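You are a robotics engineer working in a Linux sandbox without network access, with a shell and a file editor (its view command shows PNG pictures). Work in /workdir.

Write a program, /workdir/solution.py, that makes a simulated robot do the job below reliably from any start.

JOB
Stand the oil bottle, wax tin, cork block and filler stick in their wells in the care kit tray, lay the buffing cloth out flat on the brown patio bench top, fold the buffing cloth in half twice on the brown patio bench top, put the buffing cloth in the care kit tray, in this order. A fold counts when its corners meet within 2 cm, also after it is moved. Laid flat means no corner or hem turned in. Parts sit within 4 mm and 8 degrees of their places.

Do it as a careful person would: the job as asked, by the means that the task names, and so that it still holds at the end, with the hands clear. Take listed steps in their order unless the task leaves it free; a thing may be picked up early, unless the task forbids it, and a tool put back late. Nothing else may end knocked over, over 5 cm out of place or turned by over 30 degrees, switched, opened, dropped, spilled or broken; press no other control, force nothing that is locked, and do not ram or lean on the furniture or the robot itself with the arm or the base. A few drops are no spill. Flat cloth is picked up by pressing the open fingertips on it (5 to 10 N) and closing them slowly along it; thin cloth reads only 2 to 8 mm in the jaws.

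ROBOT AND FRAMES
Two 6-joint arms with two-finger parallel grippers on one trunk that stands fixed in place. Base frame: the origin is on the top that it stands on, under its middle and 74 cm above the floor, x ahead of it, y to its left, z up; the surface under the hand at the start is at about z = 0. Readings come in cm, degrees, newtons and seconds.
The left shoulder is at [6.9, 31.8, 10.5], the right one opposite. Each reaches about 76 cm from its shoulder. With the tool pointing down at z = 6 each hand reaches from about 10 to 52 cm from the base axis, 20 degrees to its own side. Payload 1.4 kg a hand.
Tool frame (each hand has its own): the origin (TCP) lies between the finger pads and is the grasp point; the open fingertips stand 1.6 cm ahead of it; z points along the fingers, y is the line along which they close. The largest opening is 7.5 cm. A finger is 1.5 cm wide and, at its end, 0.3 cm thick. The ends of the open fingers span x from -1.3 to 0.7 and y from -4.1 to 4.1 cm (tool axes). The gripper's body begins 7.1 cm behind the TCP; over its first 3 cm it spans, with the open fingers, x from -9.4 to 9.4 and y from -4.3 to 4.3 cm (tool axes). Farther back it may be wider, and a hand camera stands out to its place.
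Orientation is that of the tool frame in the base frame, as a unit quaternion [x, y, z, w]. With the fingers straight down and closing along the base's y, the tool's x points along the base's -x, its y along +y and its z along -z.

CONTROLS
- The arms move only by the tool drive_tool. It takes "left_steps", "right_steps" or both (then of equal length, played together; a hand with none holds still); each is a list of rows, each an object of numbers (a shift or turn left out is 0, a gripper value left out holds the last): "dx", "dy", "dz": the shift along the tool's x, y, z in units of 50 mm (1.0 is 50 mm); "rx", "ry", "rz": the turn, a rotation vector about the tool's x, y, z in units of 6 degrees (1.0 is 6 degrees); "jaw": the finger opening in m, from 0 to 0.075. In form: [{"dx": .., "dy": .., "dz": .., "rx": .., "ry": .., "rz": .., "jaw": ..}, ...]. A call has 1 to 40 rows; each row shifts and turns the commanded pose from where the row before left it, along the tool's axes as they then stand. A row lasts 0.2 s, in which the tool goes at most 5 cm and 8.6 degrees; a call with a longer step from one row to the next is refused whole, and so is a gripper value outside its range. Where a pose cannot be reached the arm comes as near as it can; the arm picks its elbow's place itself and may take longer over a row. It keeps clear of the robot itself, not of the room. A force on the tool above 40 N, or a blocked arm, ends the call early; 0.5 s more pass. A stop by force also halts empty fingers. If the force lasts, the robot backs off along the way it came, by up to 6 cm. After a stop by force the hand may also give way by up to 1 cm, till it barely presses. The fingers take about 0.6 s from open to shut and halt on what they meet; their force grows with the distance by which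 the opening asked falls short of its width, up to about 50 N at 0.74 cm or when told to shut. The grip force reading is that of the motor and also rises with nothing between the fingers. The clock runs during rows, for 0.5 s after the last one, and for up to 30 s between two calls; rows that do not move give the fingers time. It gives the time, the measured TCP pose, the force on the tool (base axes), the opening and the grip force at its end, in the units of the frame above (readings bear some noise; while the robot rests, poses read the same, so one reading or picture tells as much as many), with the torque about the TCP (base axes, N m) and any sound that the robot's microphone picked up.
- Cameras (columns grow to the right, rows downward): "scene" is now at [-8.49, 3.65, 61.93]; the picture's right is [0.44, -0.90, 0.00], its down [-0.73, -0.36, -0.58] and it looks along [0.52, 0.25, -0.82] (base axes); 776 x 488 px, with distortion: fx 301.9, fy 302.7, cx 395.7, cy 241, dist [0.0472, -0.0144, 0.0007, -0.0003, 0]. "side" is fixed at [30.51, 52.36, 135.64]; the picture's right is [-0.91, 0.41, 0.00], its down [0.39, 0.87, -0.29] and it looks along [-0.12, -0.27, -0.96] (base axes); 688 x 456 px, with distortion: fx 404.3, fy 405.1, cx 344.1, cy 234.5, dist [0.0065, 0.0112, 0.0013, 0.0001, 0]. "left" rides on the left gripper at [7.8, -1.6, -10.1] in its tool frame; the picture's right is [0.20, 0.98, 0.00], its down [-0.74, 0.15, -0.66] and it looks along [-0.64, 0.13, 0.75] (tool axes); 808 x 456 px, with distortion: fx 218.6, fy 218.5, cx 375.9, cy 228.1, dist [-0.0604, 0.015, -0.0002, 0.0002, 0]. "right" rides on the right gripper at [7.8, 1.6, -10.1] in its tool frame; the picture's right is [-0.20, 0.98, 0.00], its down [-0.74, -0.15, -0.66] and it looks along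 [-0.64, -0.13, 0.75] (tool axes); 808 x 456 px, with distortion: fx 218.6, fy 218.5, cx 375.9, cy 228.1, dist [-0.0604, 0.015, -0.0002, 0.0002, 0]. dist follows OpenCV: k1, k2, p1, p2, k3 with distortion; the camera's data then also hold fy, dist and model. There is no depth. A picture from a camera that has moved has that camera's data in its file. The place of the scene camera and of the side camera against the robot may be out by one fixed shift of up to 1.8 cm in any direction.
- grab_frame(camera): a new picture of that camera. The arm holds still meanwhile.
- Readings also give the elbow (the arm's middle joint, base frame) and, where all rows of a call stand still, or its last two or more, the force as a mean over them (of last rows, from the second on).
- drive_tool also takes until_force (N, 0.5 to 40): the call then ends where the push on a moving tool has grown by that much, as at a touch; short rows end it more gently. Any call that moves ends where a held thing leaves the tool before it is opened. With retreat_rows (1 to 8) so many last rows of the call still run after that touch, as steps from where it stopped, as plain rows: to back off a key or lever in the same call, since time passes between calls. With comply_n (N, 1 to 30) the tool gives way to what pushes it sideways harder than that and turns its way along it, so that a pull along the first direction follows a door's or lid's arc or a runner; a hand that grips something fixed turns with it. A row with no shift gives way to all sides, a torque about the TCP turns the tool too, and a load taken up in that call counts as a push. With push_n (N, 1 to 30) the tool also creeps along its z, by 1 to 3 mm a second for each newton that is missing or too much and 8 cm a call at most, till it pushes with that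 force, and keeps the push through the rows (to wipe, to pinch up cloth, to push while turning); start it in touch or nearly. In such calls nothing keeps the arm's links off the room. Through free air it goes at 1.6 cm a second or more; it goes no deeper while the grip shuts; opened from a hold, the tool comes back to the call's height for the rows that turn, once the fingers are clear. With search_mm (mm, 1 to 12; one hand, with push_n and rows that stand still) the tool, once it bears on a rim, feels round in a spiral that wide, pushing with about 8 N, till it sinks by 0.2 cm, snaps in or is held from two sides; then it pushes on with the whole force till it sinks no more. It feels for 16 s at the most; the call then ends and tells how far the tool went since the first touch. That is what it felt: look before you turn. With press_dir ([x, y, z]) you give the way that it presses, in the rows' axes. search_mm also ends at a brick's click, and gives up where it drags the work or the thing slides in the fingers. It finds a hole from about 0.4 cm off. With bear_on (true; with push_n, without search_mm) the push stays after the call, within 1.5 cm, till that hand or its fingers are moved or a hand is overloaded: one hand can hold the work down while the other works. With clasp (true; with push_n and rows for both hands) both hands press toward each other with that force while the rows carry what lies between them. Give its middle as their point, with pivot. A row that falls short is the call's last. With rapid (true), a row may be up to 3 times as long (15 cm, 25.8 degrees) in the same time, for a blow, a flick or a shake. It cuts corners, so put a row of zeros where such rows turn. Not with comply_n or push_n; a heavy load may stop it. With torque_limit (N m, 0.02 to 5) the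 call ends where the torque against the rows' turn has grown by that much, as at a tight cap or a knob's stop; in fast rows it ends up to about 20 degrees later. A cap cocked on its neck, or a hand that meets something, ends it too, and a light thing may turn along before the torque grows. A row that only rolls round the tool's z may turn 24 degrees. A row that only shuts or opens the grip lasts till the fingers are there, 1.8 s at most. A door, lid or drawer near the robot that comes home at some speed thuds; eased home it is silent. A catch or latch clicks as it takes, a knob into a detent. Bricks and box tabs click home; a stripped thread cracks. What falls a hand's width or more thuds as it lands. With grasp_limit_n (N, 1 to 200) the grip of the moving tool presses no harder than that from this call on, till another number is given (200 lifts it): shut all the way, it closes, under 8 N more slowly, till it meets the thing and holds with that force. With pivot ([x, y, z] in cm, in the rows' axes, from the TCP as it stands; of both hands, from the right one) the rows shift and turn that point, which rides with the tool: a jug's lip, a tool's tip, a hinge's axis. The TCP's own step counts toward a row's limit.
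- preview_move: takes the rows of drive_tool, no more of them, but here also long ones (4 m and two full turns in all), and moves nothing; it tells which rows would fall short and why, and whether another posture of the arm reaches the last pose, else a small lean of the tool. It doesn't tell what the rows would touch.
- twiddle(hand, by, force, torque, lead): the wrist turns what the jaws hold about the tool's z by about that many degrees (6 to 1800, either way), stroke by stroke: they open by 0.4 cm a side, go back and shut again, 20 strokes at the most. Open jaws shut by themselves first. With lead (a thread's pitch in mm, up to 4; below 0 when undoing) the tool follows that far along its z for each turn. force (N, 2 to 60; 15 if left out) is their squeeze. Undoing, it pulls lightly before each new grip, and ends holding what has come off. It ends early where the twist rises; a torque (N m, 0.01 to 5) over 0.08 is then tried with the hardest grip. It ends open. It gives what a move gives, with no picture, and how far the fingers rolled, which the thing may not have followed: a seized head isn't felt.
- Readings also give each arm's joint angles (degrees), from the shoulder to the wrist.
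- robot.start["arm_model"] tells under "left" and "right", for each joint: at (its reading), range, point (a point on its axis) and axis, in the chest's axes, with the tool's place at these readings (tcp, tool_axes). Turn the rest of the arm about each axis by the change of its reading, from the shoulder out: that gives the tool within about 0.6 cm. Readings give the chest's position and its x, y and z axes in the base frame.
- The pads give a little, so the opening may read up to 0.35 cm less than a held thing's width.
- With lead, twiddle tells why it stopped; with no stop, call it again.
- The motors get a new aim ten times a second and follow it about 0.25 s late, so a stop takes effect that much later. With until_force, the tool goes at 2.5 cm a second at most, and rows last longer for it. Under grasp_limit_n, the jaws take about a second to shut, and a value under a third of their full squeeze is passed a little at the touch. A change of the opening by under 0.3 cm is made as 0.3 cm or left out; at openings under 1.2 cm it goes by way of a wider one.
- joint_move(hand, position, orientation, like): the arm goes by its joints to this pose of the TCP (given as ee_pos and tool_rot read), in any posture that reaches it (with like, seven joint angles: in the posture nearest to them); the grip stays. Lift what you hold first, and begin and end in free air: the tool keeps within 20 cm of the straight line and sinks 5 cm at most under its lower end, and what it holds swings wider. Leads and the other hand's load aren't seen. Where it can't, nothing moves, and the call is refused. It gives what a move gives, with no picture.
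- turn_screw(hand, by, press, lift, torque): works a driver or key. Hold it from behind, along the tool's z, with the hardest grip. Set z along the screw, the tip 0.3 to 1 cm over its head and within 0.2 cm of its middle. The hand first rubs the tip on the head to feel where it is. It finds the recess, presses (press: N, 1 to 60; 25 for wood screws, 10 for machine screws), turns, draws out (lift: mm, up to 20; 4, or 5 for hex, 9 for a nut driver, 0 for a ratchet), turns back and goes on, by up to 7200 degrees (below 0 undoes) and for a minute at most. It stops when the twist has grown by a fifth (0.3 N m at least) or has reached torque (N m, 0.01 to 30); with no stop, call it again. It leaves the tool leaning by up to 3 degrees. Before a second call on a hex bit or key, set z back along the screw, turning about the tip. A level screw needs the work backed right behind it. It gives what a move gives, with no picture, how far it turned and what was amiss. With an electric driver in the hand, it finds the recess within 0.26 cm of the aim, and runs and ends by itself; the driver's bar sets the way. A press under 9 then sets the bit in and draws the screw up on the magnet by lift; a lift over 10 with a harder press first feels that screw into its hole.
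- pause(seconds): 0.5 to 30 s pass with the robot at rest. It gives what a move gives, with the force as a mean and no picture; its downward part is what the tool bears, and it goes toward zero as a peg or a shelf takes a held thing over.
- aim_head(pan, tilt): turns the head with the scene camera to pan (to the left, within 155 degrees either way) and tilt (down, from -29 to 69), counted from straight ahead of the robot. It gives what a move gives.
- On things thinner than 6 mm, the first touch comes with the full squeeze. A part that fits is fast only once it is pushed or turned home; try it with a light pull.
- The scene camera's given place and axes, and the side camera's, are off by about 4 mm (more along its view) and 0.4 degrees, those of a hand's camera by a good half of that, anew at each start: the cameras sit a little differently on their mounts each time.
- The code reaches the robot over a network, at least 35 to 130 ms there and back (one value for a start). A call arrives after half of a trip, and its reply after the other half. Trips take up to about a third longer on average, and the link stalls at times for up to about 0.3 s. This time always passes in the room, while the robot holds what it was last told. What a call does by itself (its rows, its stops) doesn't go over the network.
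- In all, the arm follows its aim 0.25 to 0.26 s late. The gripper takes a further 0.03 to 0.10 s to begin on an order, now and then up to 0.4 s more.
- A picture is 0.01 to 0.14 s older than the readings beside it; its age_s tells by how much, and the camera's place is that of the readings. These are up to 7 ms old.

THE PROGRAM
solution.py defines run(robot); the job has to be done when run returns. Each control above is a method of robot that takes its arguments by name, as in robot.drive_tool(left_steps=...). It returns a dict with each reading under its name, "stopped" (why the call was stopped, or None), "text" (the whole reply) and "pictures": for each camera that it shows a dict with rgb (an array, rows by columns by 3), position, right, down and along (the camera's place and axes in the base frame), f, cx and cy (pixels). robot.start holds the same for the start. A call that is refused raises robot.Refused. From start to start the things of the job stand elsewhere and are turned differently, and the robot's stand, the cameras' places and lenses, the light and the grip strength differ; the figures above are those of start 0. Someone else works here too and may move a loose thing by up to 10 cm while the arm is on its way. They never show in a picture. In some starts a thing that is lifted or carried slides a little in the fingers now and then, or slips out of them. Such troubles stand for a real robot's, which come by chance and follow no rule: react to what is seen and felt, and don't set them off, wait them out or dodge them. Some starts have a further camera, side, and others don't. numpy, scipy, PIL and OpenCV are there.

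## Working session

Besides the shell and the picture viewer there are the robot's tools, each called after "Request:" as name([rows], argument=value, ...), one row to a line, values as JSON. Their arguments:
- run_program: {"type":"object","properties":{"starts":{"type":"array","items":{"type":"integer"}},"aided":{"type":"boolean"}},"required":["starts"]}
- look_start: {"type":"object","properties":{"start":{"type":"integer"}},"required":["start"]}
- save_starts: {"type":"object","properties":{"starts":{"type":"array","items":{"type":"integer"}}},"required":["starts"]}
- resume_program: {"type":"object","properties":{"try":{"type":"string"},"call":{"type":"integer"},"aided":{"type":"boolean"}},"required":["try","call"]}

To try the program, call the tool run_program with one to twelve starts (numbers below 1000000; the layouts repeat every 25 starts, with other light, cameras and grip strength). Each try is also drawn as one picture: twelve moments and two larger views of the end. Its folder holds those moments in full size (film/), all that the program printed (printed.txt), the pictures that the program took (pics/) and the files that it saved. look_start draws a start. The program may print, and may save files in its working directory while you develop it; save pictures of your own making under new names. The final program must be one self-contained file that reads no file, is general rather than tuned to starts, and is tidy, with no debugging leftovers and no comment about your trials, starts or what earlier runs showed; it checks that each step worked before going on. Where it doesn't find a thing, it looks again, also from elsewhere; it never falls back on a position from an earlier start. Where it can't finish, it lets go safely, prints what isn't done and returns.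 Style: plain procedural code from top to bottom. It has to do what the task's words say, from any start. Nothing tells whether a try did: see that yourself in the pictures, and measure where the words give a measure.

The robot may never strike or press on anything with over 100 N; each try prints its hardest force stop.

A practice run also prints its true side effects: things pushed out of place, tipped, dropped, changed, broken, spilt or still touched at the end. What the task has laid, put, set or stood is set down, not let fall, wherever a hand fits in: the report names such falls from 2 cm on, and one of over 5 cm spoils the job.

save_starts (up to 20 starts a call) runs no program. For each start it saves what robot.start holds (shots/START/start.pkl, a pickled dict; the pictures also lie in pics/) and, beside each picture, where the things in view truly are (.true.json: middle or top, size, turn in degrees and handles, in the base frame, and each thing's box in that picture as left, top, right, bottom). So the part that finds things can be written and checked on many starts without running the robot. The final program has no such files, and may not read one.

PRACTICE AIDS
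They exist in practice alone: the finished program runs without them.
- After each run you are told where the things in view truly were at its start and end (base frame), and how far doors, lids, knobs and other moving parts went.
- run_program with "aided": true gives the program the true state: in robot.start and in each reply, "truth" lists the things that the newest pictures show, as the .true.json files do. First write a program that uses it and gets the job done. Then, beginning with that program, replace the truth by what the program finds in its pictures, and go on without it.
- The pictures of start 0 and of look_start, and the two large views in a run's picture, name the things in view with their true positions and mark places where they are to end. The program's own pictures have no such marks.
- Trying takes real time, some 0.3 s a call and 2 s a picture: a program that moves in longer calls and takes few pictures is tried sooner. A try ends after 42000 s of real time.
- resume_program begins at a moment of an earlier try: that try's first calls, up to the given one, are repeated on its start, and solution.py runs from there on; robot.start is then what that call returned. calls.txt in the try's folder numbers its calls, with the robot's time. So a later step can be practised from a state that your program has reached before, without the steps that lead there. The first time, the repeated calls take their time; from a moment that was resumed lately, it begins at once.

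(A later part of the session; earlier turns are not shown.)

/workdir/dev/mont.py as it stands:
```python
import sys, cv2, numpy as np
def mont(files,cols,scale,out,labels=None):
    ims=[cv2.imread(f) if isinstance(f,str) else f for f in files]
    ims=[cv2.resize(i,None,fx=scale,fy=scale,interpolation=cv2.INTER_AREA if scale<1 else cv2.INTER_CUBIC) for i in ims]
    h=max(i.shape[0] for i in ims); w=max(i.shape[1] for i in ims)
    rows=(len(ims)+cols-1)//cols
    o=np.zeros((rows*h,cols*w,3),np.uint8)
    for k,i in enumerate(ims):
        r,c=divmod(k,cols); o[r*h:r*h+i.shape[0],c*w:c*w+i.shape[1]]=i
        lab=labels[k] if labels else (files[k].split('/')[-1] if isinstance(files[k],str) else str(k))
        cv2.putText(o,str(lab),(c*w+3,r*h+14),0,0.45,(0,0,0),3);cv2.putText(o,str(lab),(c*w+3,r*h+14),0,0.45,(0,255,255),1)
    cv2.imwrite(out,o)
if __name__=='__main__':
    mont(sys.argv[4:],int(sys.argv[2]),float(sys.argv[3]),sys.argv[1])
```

Request:
run_program(starts=[100,101,102,103,104,105,106,107,108,109,110,111], aided=true)

```text
start 100: the program ran to its end; ended at 156 s after 104 calls; force stops 0; side effects: none; picture: runs/042_start100/film.png
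truly, at the start (base frame, cm): worktop oil bottle middle [53.2, 29.5, 5.2], turned -67.0 degrees; wax tin middle [45.4, -4.7, 1.9], turned -56.0 degrees; cork block middle [54.7, 11.2, 1.9], turned -75.0 degrees; filler stick middle [42.1, 34.7, 3.4], turned 131.0 degrees; buffing cloth middle [10.1, 65.9, 2.1], its own corners [[22.6, 69.8, 0.1], [10.0, 71.5, 0.1], [-2.6, 70.9, 0.1], [6.6, 54.9, 0.1]], 23% lying open; brown patio bench top top [27.0, -15.0, 0.0], turned -90.0 degrees; care kit tray top [28.6, 17.0, 0.6], turned -90.0 degrees
truly, at the end (base frame, cm): worktop oil bottle middle [44.6, 8.2, 5.8], turned -102.0 degrees; wax tin middle [44.6, 14.7, 2.5], turned -80.0 degrees; cork block middle [54.7, 11.2, 1.9], turned -75.0 degrees; filler stick middle [42.1, 34.7, 3.4], turned 131.0 degrees; buffing cloth middle [10.1, 65.9, 2.1], its own corners [[22.6, 69.8, 0.1], [10.0, 71.5, 0.1], [-2.6, 70.9, 0.1], [6.6, 54.9, 0.1]], 23% lying open; brown patio bench top top [27.0, -15.0, 0.0], turned -90.0 degrees; care kit tray top [28.5, 17.0, 0.6], turned -90.0 degrees; care kit carton middle [4.5, -61.0, 5.5], turned 96.0 degrees

start 101: the program ran to its end; ended at 621 s after 315 calls; force stops 0; side effects: none; picture: runs/042_start101/film.png
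truly, at the start (base frame, cm): worktop oil bottle middle [59.1, 11.1, 5.2], turned -168.0 degrees; wax tin middle [54.7, -4.2, 1.9], turned 46.0 degrees; cork block middle [46.4, 34.6, 1.9], turned -96.0 degrees; filler stick middle [58.2, 31.2, 3.4], turned 170.0 degrees; buffing cloth middle [6.2, 59.4, 2.0], its own corners [[18.7, 62.2, 0.4], [6.0, 64.0, 0.1], [-6.5, 63.4, 0.1], [1.7, 49.3, 0.1]], 21% lying open; brown patio bench top top [27.0, -15.0, 0.0], turned -90.0 degrees; care kit tray top [28.6, 17.0, 0.6], turned -90.0 degrees; care kit tray middle [32.5, 17.0, 1.8], turned 90.0 degrees
truly, at the end (base frame, cm): worktop oil bottle middle [44.6, 8.3, 5.8], turned 166.0 degrees; wax tin middle [44.5, 14.7, 2.5], turned 83.0 degrees; cork block middle [44.6, 21.9, 2.5], turned -90.0 degrees; filler stick middle [44.6, 26.8, 4.0], turned 146.0 degrees; buffing cloth middle [38.2, -16.7, 0.3], its own corners [[19.8, -33.0, 0.3], [23.6, 0.0, 1.3], [54.0, 0.1, 0.1], [54.6, -34.7, 0.1]], 89% lying open; brown patio bench top top [27.0, -15.0, 0.0], turned -90.0 degrees; care kit tray top [28.5, 17.0, 0.6], turned -90.0 degrees; care kit carton middle [4.5, -61.0, 5.5], turned 96.0 degrees

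start 102: the program ran to its end; ended at 716 s after 355 calls; force stops 0; side effects: none; picture: runs/042_start102/film.png
truly, at the start (base frame, cm): worktop oil bottle middle [55.1, 28.2, 5.2], turned -165.0 degrees; wax tin middle [38.1, -0.2, 1.9], turned 90.0 degrees; cork block middle [55.9, 15.9, 1.9], turned -34.0 degrees; filler stick middle [47.9, 39.7, 3.4], turned 169.0 degrees; buffing cloth middle [3.6, 62.9, 2.3], its own corners [[15.2, 65.5, 0.2], [3.1, 68.2, 0.1], [-8.2, 65.7, -0.8], [-0.4, 55.2, 0.1]], 18% lying open; brown patio bench top top [27.0, -15.0, 0.0], turned -90.0 degrees; care kit tray top [28.6, 17.0, 0.6], turned -90.0 degrees
truly, at the end (base frame, cm): worktop oil bottle middle [44.6, 8.1, 5.8], turned 146.0 degrees; wax tin middle [44.7, 14.7, 2.5], turned 150.0 degrees; cork block middle [44.7, 22.0, 2.5], turned -90.0 degrees; filler stick middle [44.7, 26.8, 4.0], turned 156.0 degrees; buffing cloth middle [28.4, 18.1, 2.1], its own corners [[29.9, 17.6, 1.1], [35.9, 19.3, 2.6], [25.9, 15.3, 0.7], [21.9, 17.0, 0.7]], 17% lying open; brown patio bench top top [27.0, -15.0, 0.0], turned -90.0 degrees; care kit tray top [28.5, 17.0, 0.6], turned -90.0 degrees; care kit carton middle [4.5, -61.0, 5.5], turned 96.0 degrees

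start 103: the program ran to its end; ended at 374 s after 220 calls; force stops 0; side effects: none; picture: runs/042_start103/film.png
truly, at the start (base frame, cm): worktop oil bottle middle [55.5, 34.7, 5.2], turned 19.0 degrees; wax tin middle [54.6, 17.0, 1.9], turned 84.0 degrees; cork block middle [43.9, -9.1, 1.9], turned 10.0 degrees; filler stick middle [51.9, 7.6, 3.4], turned 30.0 degrees; buffing cloth middle [12.0, 70.8, 2.0], its own corners [[25.5, 74.9, 0.3], [13.2, 75.7, 0.1], [1.7, 78.3, 0.1], [7.1, 63.5, 0.3]], 24% lying open; brown patio bench top top [27.0, -10.0, 0.0], turned -90.0 degrees; care kit tray top [28.6, 22.0, 0.6], turned -90.0 degrees; care kit tray middle [32.5, 22.0, 1.8], turned 90.0 degrees; care kit carton middle [4.5, -56.0, 5.5], turned 96.0 degrees
truly, at the end (base frame, cm): worktop oil bottle middle [44.6, 13.1, 5.8], turned -27.0 degrees; wax tin middle [44.6, 19.6, 2.5], turned 85.0 degrees; cork block middle [44.6, 27.0, 2.5], turned 91.0 degrees; filler stick middle [44.8, 31.7, 4.0], turned 31.0 degrees; buffing cloth middle [31.4, -13.8, 1.8], its own corners [[29.9, -19.3, 0.1], [38.2, -6.9, 0.1], [21.7, -1.3, 0.1], [19.8, -15.8, 0.1]], 25% lying open; brown patio bench top top [27.0, -10.0, 0.0], turned -90.0 degrees; care kit tray top [28.6, 22.0, 0.6], turned -90.0 degrees

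start 104: the program ran to its end; ended at 510 s after 265 calls; force stops 0; side effects: none; picture: runs/042_start104/film.png
truly, at the start (base frame, cm): worktop oil bottle middle [46.5, -9.8, 5.2], turned 160.0 degrees; wax tin middle [53.8, 25.9, 1.9], turned -67.0 degrees; cork block middle [53.7, 37.6, 1.9], turned -82.0 degrees; filler stick middle [37.2, 40.2, 3.4], turned 32.0 degrees; buffing cloth middle [5.6, 63.0, 1.8], its own corners [[18.3, 65.6, 0.3], [6.0, 67.8, 0.1], [-6.3, 68.9, 0.1], [0.5, 50.2, 0.1]], 23% lying open; brown patio bench top top [27.0, -15.0, 0.0], turned -90.0 degrees; care kit tray top [28.6, 17.0, 0.6], turned -90.0 degrees; care kit tray middle [32.5, 17.0, 1.8], turned 90.0 degrees
truly, at the end (base frame, cm): worktop oil bottle middle [44.6, 8.1, 5.8], turned -174.0 degrees; wax tin middle [44.6, 14.6, 2.5], turned -115.0 degrees; cork block middle [44.8, 22.1, 2.5], turned -90.0 degrees; filler stick middle [44.7, 26.9, 4.0], turned 20.0 degrees; buffing cloth middle [39.8, -18.5, 0.6], its own corners [[48.2, -28.8, 0.5], [34.6, -31.6, 0.1], [20.2, -4.5, 0.4], [53.8, -0.1, 0.1]], 76% lying open; brown patio bench top top [27.0, -15.0, 0.0], turned -90.0 degrees; care kit tray top [28.5, 17.0, 0.6], turned -90.0 degrees; care kit carton middle [4.5, -61.0, 5.5], turned 96.0 degrees

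start 105: the program ran to its end; ended at 657 s after 347 calls; force stops 0; side effects: none; picture: runs/042_start105/film.png
truly, at the start (base frame, cm): worktop oil bottle middle [50.2, 34.7, 5.2], turned 119.0 degrees; wax tin middle [39.8, -10.5, 1.9], turned -20.0 degrees; cork block middle [54.2, 0.0, 1.9], turned 137.0 degrees; filler stick middle [59.3, 22.9, 3.4], turned 0.0 degrees; buffing cloth middle [9.4, 66.1, 2.1], its own corners [[22.5, 68.5, 0.4], [10.2, 70.7, 0.1], [-3.1, 69.0, 0.1], [5.3, 56.1, 0.1]], 20% lying open; brown patio bench top top [27.0, -15.0, 0.0], turned -90.0 degrees; care kit tray top [28.6, 17.0, 0.6], turned -90.0 degrees; care kit tray middle [32.5, 17.0, 1.8], turned 90.0 degrees
truly, at the end (base frame, cm): worktop oil bottle middle [44.6, 8.1, 5.8], turned 49.0 degrees; wax tin middle [44.6, 14.9, 2.5], turned -17.0 degrees; cork block middle [44.7, 22.0, 2.5], turned -90.0 degrees; filler stick middle [44.6, 26.9, 4.0], turned -12.0 degrees; buffing cloth middle [40.2, -16.8, 0.6], its own corners [[19.3, -27.9, 0.1], [35.3, -4.3, 0.1], [51.7, -2.9, 0.1], [53.0, -37.6, 0.1]], 75% lying open; brown patio bench top top [27.0, -15.0, 0.0], turned -90.0 degrees; care kit tray top [28.6, 17.0, 0.6], turned -90.0 degrees; care kit carton middle [4.5, -61.0, 5.5], turned 96.0 degrees

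start 106: the program ran to its end; ended at 380 s after 222 calls; force stops 0; side effects: none; picture: runs/042_start106/film.png
truly, at the start (base frame, cm): worktop oil bottle middle [33.8, 31.9, 5.2], turned 75.0 degrees; wax tin middle [50.3, 11.6, 1.9], turned 68.0 degrees; cork block middle [42.0, -11.5, 1.9], turned 112.0 degrees; filler stick middle [48.8, 24.8, 3.4], turned 80.0 degrees; buffing cloth middle [7.4, 60.4, 2.1], its own corners [[20.1, 64.6, 0.2], [7.4, 65.3, 0.1], [-5.5, 65.3, 0.1], [2.8, 50.8, 0.1]], 21% lying open; brown patio bench top top [22.0, -20.0, 0.0], turned -90.0 degrees; care kit tray top [23.6, 12.0, 0.6], turned -90.0 degrees; care kit tray middle [27.5, 12.0, 1.8], turned 90.0 degrees
truly, at the end (base frame, cm): worktop oil bottle middle [39.9, 3.5, 5.8], turned 32.0 degrees; wax tin middle [39.7, 9.8, 2.5], turned -74.0 degrees; cork block middle [39.5, 17.1, 2.5], turned -88.0 degrees; filler stick middle [39.4, 22.1, 4.0], turned 34.0 degrees; buffing cloth middle [23.3, -18.0, 1.5], its own corners [[18.7, -28.1, 0.1], [37.3, -16.6, 0.1], [35.5, -14.2, 0.1], [18.0, -26.7, 0.1]], 24% lying open; brown patio bench top top [22.0, -20.0, 0.0], turned -90.0 degrees; care kit tray top [23.5, 11.6, 0.6], turned -88.0 degrees; care kit carton middle [-0.5, -66.0, 5.5], turned 96.0 degrees

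start 107: the program ran to its end; ended at 304 s after 185 calls; force stops 0; side effects: ck cloth is still touched; picture: runs/042_start107/film.png
truly, at the start (base frame, cm): worktop oil bottle middle [53.2, 27.9, 5.2], turned 9.0 degrees; wax tin middle [52.4, -5.6, 1.9], turned 126.0 degrees; cork block middle [53.3, 14.3, 1.9], turned -157.0 degrees; filler stick middle [44.9, 38.1, 3.4], turned -67.0 degrees; buffing cloth middle [13.4, 66.2, 1.8], its own corners [[26.0, 69.8, 0.3], [13.4, 71.7, 0.1], [-0.5, 70.2, 0.1], [9.1, 59.8, 0.4]], 25% lying open; brown patio bench top top [27.0, -15.0, 0.0], turned -90.0 degrees; care kit tray top [28.6, 17.0, 0.6], turned -90.0 degrees
truly, at the end (base frame, cm): worktop oil bottle middle [44.6, 8.3, 5.8], turned -26.0 degrees; wax tin middle [44.7, 14.6, 2.5], turned -103.0 degrees; cork block middle [44.6, 22.1, 2.5], turned -90.0 degrees; filler stick middle [44.6, 26.9, 4.0], turned -79.0 degrees; buffing cloth middle [15.9, 57.6, 34.7], its own corners [[17.2, 56.1, 60.7], [14.7, 55.8, 27.8], [14.7, 54.3, 11.1], [15.8, 63.7, 26.9]], 9% lying open; brown patio bench top top [27.0, -15.0, 0.0], turned -90.0 degrees; care kit tray top [28.5, 17.0, 0.6], turned -90.0 degrees; care kit carton middle [4.5, -61.0, 5.5], turned 96.0 degrees

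start 108: the program ran to its end; ended at 553 s after 273 calls; force stops 0; side effects: none; picture: runs/042_start108/film.png
truly, at the start (base frame, cm): worktop oil bottle middle [42.6, 29.3, 5.2], turned 31.0 degrees; wax tin middle [42.1, -13.8, 1.9], turned 126.0 degrees; cork block middle [50.9, 5.6, 1.9], turned 99.0 degrees; filler stick middle [49.2, 17.9, 3.4], turned 178.0 degrees; buffing cloth middle [1.6, 58.6, 2.2], its own corners [[14.3, 62.4, 0.4], [2.4, 64.9, 0.1], [-9.1, 63.7, 0.1], [-3.6, 49.6, 0.1]], 21% lying open; brown patio bench top top [22.0, -20.0, 0.0], turned -90.0 degrees; care kit tray top [23.6, 12.0, 0.6], turned -90.0 degrees; care kit tray middle [27.5, 12.0, 1.8], turned 90.0 degrees
truly, at the end (base frame, cm): worktop oil bottle middle [39.5, 3.4, 5.8], turned -77.0 degrees; wax tin middle [39.6, 9.8, 2.5], turned 128.0 degrees; cork block middle [39.6, 17.0, 2.5], turned -90.0 degrees; filler stick middle [39.7, 21.9, 4.0], turned -169.0 degrees; buffing cloth middle [33.5, -21.0, 0.2], its own corners [[15.4, -37.4, 0.1], [50.1, -39.3, 0.1], [51.4, -4.5, 0.1], [17.6, -3.6, 1.0]], 95% lying open; brown patio bench top top [22.0, -20.0, 0.0], turned -90.0 degrees; care kit tray top [23.5, 12.0, 0.6], turned -90.0 degrees; care kit tray middle [27.5, 12.0, 1.8], turned 90.0 degrees; care kit carton middle [-0.5, -66.0, 5.5], turned 96.0 degrees

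start 109: the program ran to its end; ended at 627 s after 322 calls; force stops 0; side effects: none; picture: runs/042_start109/film.png
truly, at the start (base frame, cm): worktop oil bottle middle [54.4, 25.4, 5.2], turned -25.0 degrees; wax tin middle [54.9, 18.1, 1.9], turned 95.0 degrees; cork block middle [43.8, -7.7, 1.9], turned 152.0 degrees; filler stick middle [58.6, 31.2, 3.4], turned -152.0 degrees; buffing cloth middle [13.7, 60.1, 1.9], its own corners [[26.6, 63.6, 0.1], [14.1, 66.2, 0.1], [3.9, 66.8, 0.1], [7.7, 51.4, 0.2]], 22% lying open; brown patio bench top top [27.0, -15.0, 0.0], turned -90.0 degrees; care kit tray top [28.6, 17.0, 0.6], turned -90.0 degrees; care kit tray middle [32.5, 17.0, 1.8], turned 90.0 degrees
truly, at the end (base frame, cm): worktop oil bottle middle [44.6, 8.3, 5.8], turned -24.0 degrees; wax tin middle [44.8, 15.0, 2.5], turned 59.0 degrees; cork block middle [44.7, 22.1, 2.5], turned -91.0 degrees; filler stick middle [44.9, 26.9, 4.0], turned -176.0 degrees; buffing cloth middle [26.8, -20.8, 0.7], its own corners [[22.3, -5.7, 0.4], [19.9, -35.4, 0.1], [35.2, -39.1, 1.1], [35.0, -5.2, 0.1]], 55% lying open; brown patio bench top top [27.0, -15.0, 0.0], turned -90.0 degrees; care kit tray top [28.6, 17.0, 0.6], turned -90.0 degrees; care kit carton middle [4.5, -61.0, 5.5], turned 96.0 degrees

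start 110: the program ran to its end; ended at 559 s after 322 calls; force stops 0; side effects: ck tray is still touched; picture: runs/042_start110/film.png
truly, at the start (base frame, cm): worktop oil bottle middle [50.5, 35.7, 5.2], turned 106.0 degrees; wax tin middle [56.0, -1.6, 1.9], turned 92.0 degrees; cork block middle [55.9, 16.3, 1.9], turned -67.0 degrees; filler stick middle [42.9, -7.3, 3.4], turned -99.0 degrees; buffing cloth middle [4.4, 58.5, 1.7], its own corners [[16.8, 63.7, 0.2], [4.3, 64.1, 0.1], [-8.8, 61.3, 0.0], [1.4, 50.6, 0.1]], 25% lying open; brown patio bench top top [27.0, -15.0, 0.0], turned -90.0 degrees; care kit tray top [28.6, 17.0, 0.6], turned -90.0 degrees; care kit tray middle [32.5, 17.0, 1.8], turned 90.0 degrees
truly, at the end (base frame, cm): worktop oil bottle middle [44.6, 7.6, 5.8], turned 47.0 degrees; wax tin middle [44.6, 14.1, 2.5], turned -154.0 degrees; cork block middle [44.8, 21.4, 2.5], turned -90.0 degrees; filler stick middle [44.9, 26.5, 3.3], turned -92.0 degrees; buffing cloth middle [4.4, 58.5, 1.7], its own corners [[16.8, 63.7, 0.2], [4.3, 64.1, 0.1], [-8.8, 61.3, 0.0], [1.4, 50.6, 0.1]], 25% lying open; brown patio bench top top [27.0, -15.0, 0.0], turned -90.0 degrees; care kit tray top [28.6, 16.4, 0.6], turned -90.0 degrees; care kit tray middle [32.5, 16.3, 1.8], turned 90.0 degrees; care kit carton middle [4.5, -61.0, 5.5], turned 96.0 degrees

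start 111: the program ran to its end; ended at 456 s after 242 calls; force stops 0; side effects: ck cloth is still touched; picture: runs/042_start111/film.png
truly, at the start (base frame, cm): worktop oil bottle middle [55.0, 28.2, 5.2], turned 93.0 degrees; wax tin middle [56.5, 5.5, 1.9], turned 107.0 degrees; cork block middle [54.4, 16.1, 1.9], turned -52.0 degrees; filler stick middle [42.1, -14.8, 3.4], turned 15.0 degrees; buffing cloth middle [14.3, 58.5, 2.0], its own corners [[25.8, 61.0, 0.5], [13.6, 63.1, 0.1], [2.3, 62.5, 0.1], [9.6, 49.5, 0.1]], 21% lying open; brown patio bench top top [27.0, -20.0, 0.0], turned -90.0 degrees; care kit tray top [28.6, 12.0, 0.6], turned -90.0 degrees; care kit tray middle [32.5, 12.0, 1.8], turned 90.0 degrees
truly, at the end (base frame, cm): worktop oil bottle middle [44.8, 3.2, 5.8], turned 43.0 degrees; wax tin middle [44.6, 9.7, 2.5], turned 131.0 degrees; cork block middle [44.6, 17.0, 2.5], turned -91.0 degrees; filler stick middle [44.7, 21.9, 4.0], turned 15.0 degrees; buffing cloth middle [31.9, -26.4, 1.6], its own corners [[26.7, -22.4, 1.0], [40.1, -17.2, 2.7], [21.8, -28.3, 0.1], [26.0, -36.4, 0.1]], 21% lying open; brown patio bench top top [27.0, -20.0, 0.0], turned -90.0 degrees; care kit tray top [28.6, 12.0, 0.6], turned -90.0 degrees; care kit tray middle [32.5, 12.0, 1.8], turned 90.0 degrees
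```

```bash
cd /workdir; for s in 100 101 102 103 104 105 106 107 108 109 110 111; do echo "== $s"; grep -A8 FAILED runs/042_start$s/log.txt | tail -3 | cut -c1-200; tail -2 runs/042_start$s/log.txt | cut -c1-200; grep -c TROUBLE runs/042_start$s/log.txt; grep TROUBLE runs/042_start$s/log.txt | sort | uniq -c | cut -c1-160; done; python3 dev/show.py 042 s,f 10 0.6
```

```text
== 100
    ~~~~~~~~~~~~~^^^^^^^^^^
  File "/workdir/dev/core.py", line 1389, in stand_in_well
    raise Trouble(f"the {part.name} isn't in its well: {problem}")
core.Trouble: the cork block isn't in its well: it is out of reach

12
     12 TROUBLE it is out of reach
== 101
CLOTH s8  [[19.8, -33.0, 0.3], [23.6, 0.0, 1.3], [54.0, 0.1, 0.1], [54.6, -34.7, 0.1]] 0.89 t 621.3 calls 315
  quad [[53.29999923706055, -0.4000000059604645], [23.200000762939453, 1.0], [19.299999237060547, -32.5], [54.599998474121094, -34.79999923706055]] sides [30.1 33.8 35.4 34.4] gaps [0.1 0.9 0.8 2.8]
1
      1 TROUBLE the fingers don't get hold of the cloth
== 102
CLOTH f3  [[29.9, 17.6, 1.1], [35.9, 19.3, 2.6], [25.9, 15.3, 0.7], [21.9, 17.0, 0.7]] 0.17 t 715.6 calls 355
  spread 14.2
3
      2 TROUBLE stopped in row 4 (right hand): the held thing left the tool; the commanded pose is now the measured one
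      1 TROUBLE the left hand didn't get to its place
== 103
                      ~~~~~~~~~^^^^^^^^^^^
  File "/workdir/dev/core.py", line 1778, in fold_once
    take(job, shape, spots)
core.Trouble: the left hand didn't get to its place

7
      1 TROUBLE stopped in row 5 (left hand): the held thing left the tool; the commanded pose is now the measured one
      6 TROUBLE the left hand didn't get to its place
== 104
CLOTH s8  [[48.2, -28.8, 0.5], [34.6, -31.6, 0.1], [20.2, -4.5, 0.4], [53.8, -0.1, 0.1]] 0.76 t 510.4 calls 265
  quad [[54.20000076293945, -0.800000011920929], [19.700000762939453, -4.300000190734863], [25.200000762939453, -30.600000381469727], [55.79999923706055, -32.79999923706055]] sides [34.7 26.9 30.7 32.
2
      1 TROUBLE the left hand didn't get to its place
      1 TROUBLE the right hand didn't get to its place
== 105
CLOTH s8  [[19.3, -27.9, 0.1], [35.3, -4.3, 0.1], [51.7, -2.9, 0.1], [53.0, -37.6, 0.1]] 0.75 t 657.3 calls 347
  quad [[52.900001525878906, -8.0], [30.299999237060547, 5.900000095367432], [19.399999618530273, -27.700000762939453], [53.20000076293945, -37.79999923706055]] sides [26.5 35.3 35.3 29.8] gaps [0.3 7
1
      1 TROUBLE stopped in row 5 (left hand): the held thing left the tool; the commanded pose is now the measured one
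== 106
TROUBLE the right hand can't reach [ 13.6 -22.4  16. ]
CLOTH s8  [[18.7, -28.1, 0.1], [37.3, -16.6, 0.1], [35.5, -14.2, 0.1], [18.0, -26.7, 0.1]] 0.24 t 374.8 calls 222
9
      1 TROUBLE stopped in row 4 (left hand): the held thing left the tool; the commanded pose is now the measured one
      1 TROUBLE the right hand can't reach [ 13.2 -22.   20. ]
      1 TROUBLE the right hand can't reach [ 13.6 -22.2  20. ]
      5 TROUBLE the right hand can't reach [ 13.6 -22.4  16. ]
      1 TROUBLE the wax tin isn't where it was
== 107
  File "/workdir/dev/core.py", line 1614, in put_cloth_down
    carry(job, {hand: [at_height(end, tip[2]), at_height(end, 4)]}, {hand: attitude(bearing(hand, np.array(end)), 20)})
    ~~~~~^^^^^^^^^^^^^^^^^^^^^^^^^^^^^^^^^^^^^^^^^^^^^^^^^^^^^^^^^^^^^^^^^^^^^^^^^^^^^^^^^^^^^^^^^^^^^^^^^^^^^^^^^^^^^^
core.Trouble: the left hand can't reach [22.4 33.9 55. ]

2
      1     log('TROUBLE',e); put_cloth_down(job); trail=np.zeros(2)
      1 TROUBLE the left hand can't reach [23.8 34.4 53. ]
== 108
                      ~~~~~~~~~^^^^^^^^^^^
  File "/workdir/dev/core.py", line 1778, in fold_once
    take(job, shape, spots)
core.Trouble: the left hand didn't get to its place

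5
      1 TROUBLE stopped in row 4 (right hand): the held thing left the tool; the commanded pose is now the measured one
      1 TROUBLE the fingers don't get hold of the cloth
      3 TROUBLE the left hand didn't get to its place
== 109
  press 3.0 [ 0.2 -1.   0.5] [0.2 0.9 0.5]
CLOTH s8  [[22.3, -5.7, 0.4], [19.9, -35.4, 0.1], [35.2, -39.1, 1.1], [35.0, -5.2, 0.1]] 0.55 t 626.6 calls 322
1
      1 TROUBLE stopped in row 2 (left hand): the held thing left the tool; the commanded pose is now the measured one
== 110
    ~~~~~~~~~~~~~^^^^^^^^^^
  File "/workdir/dev/core.py", line 1389, in stand_in_well
    raise Trouble(f"the {part.name} isn't in its well: {problem}")
core.Trouble: the filler stick isn't in its well: the fingers missed the filler stick

11
      2 TROUBLE the filler stick isn't where it was
      9 TROUBLE the fingers missed the filler stick
== 111
    send(job, commands, jaws, **options)
    ~~~~^^^^^^^^^^^^^^^^^^^^^^^^^^^^^^^^
  File "/workdir/dev/core.py", line 613, in send
core.Trouble: stopped in row 20 (right hand): the held thing left the tool; the commanded pose is now the measured one

1
      1 TROUBLE the right hand can't reach [ 20.5 -34.4  33.1]
```

View /workdir/dev/m1.png

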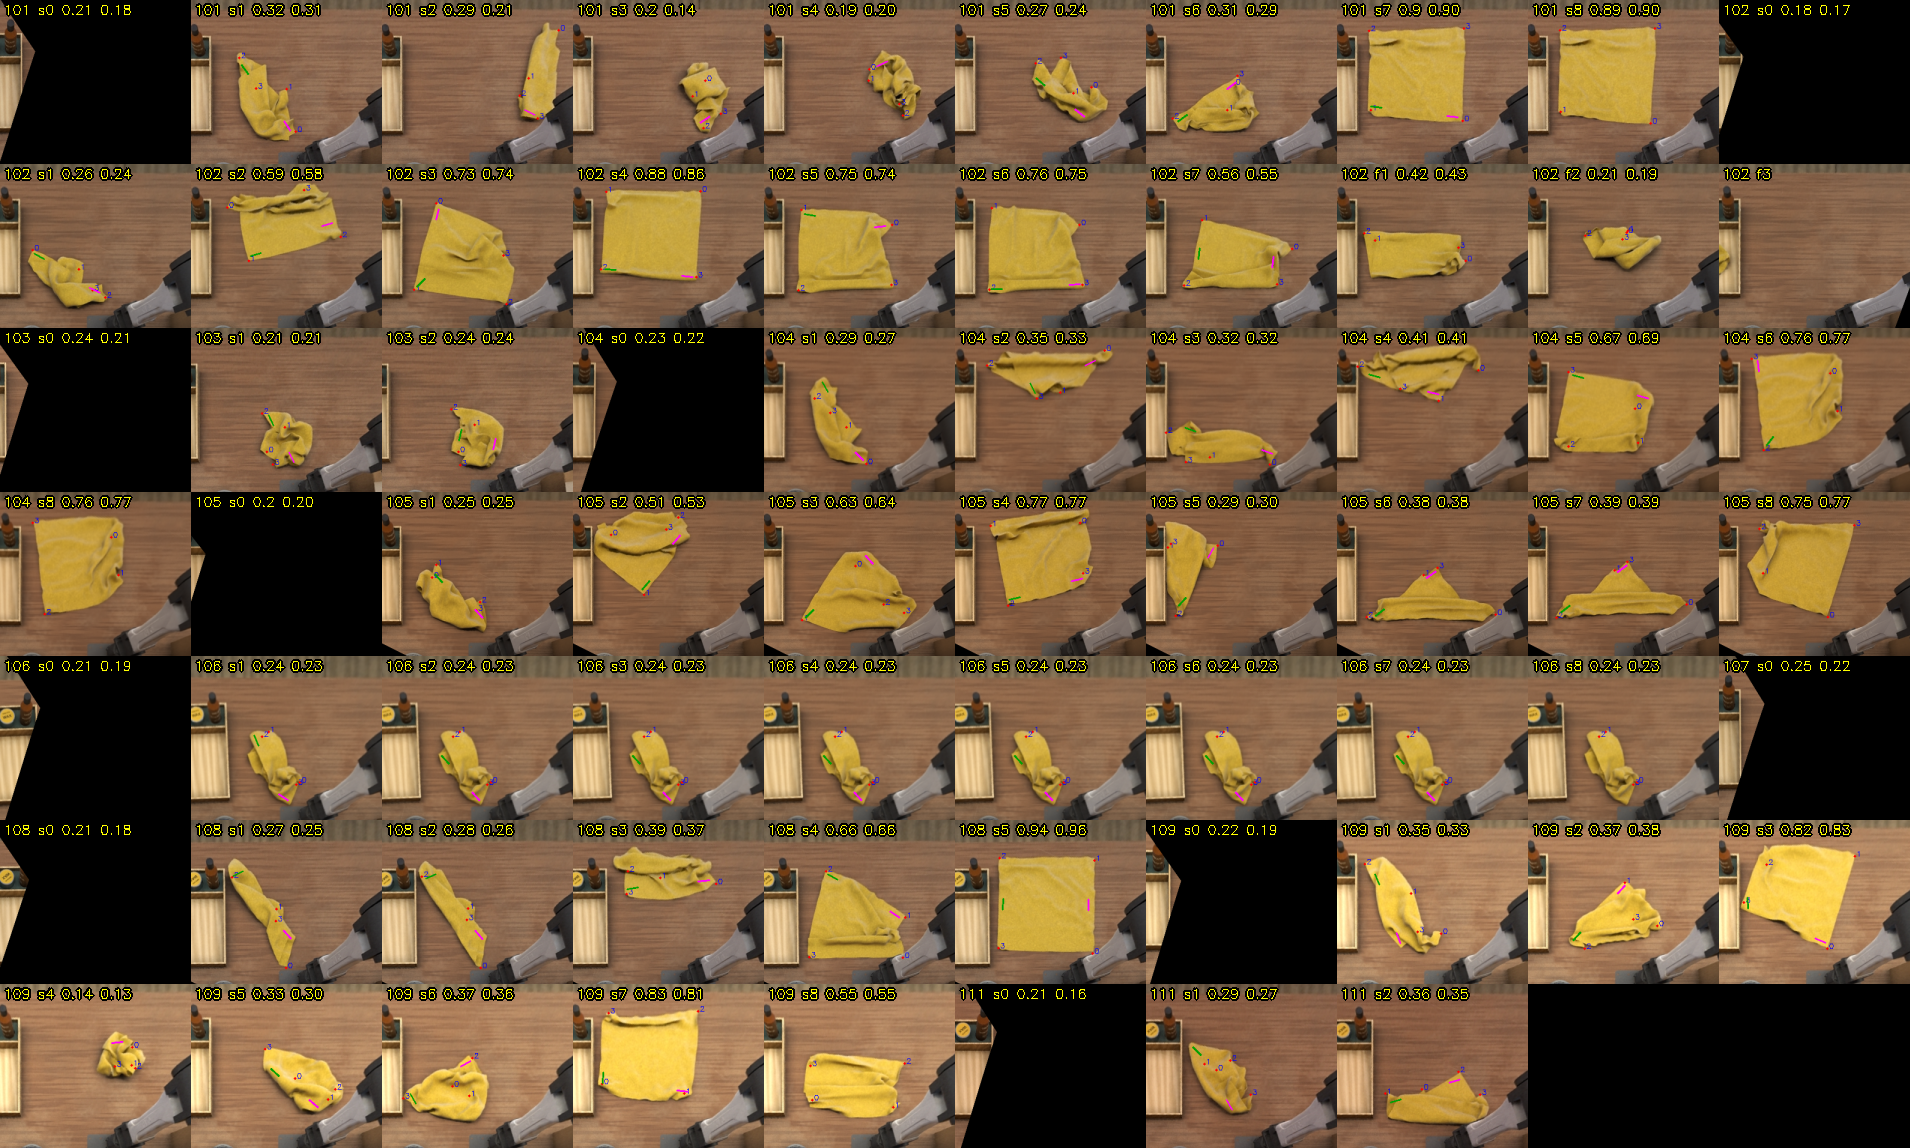

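```bash
cd /workdir; wc -l dev/src/*.py; ls runs | tail -15
```

```text
   65 dev/src/00_head.py
  242 dev/src/10_geometry.py
   76 dev/src/20_hand.py
  157 dev/src/30_tray.py
  237 dev/src/40_motion.py
  114 dev/src/50_looking.py
  172 dev/src/60_part_sight.py
   90 dev/src/62_parts.py
  220 dev/src/64_stand.py
   96 dev/src/70_cloth.py
  127 dev/src/72_pinch.py
  126 dev/src/74_flatten.py
   61 dev/src/76_fold.py
 1783 total
039_start3
040_start3
041_start3
042_start100
042_start101
042_start102
042_start103
042_start104
042_start105
042_start106
042_start107
042_start108
042_start109
042_start110
042_start111
```

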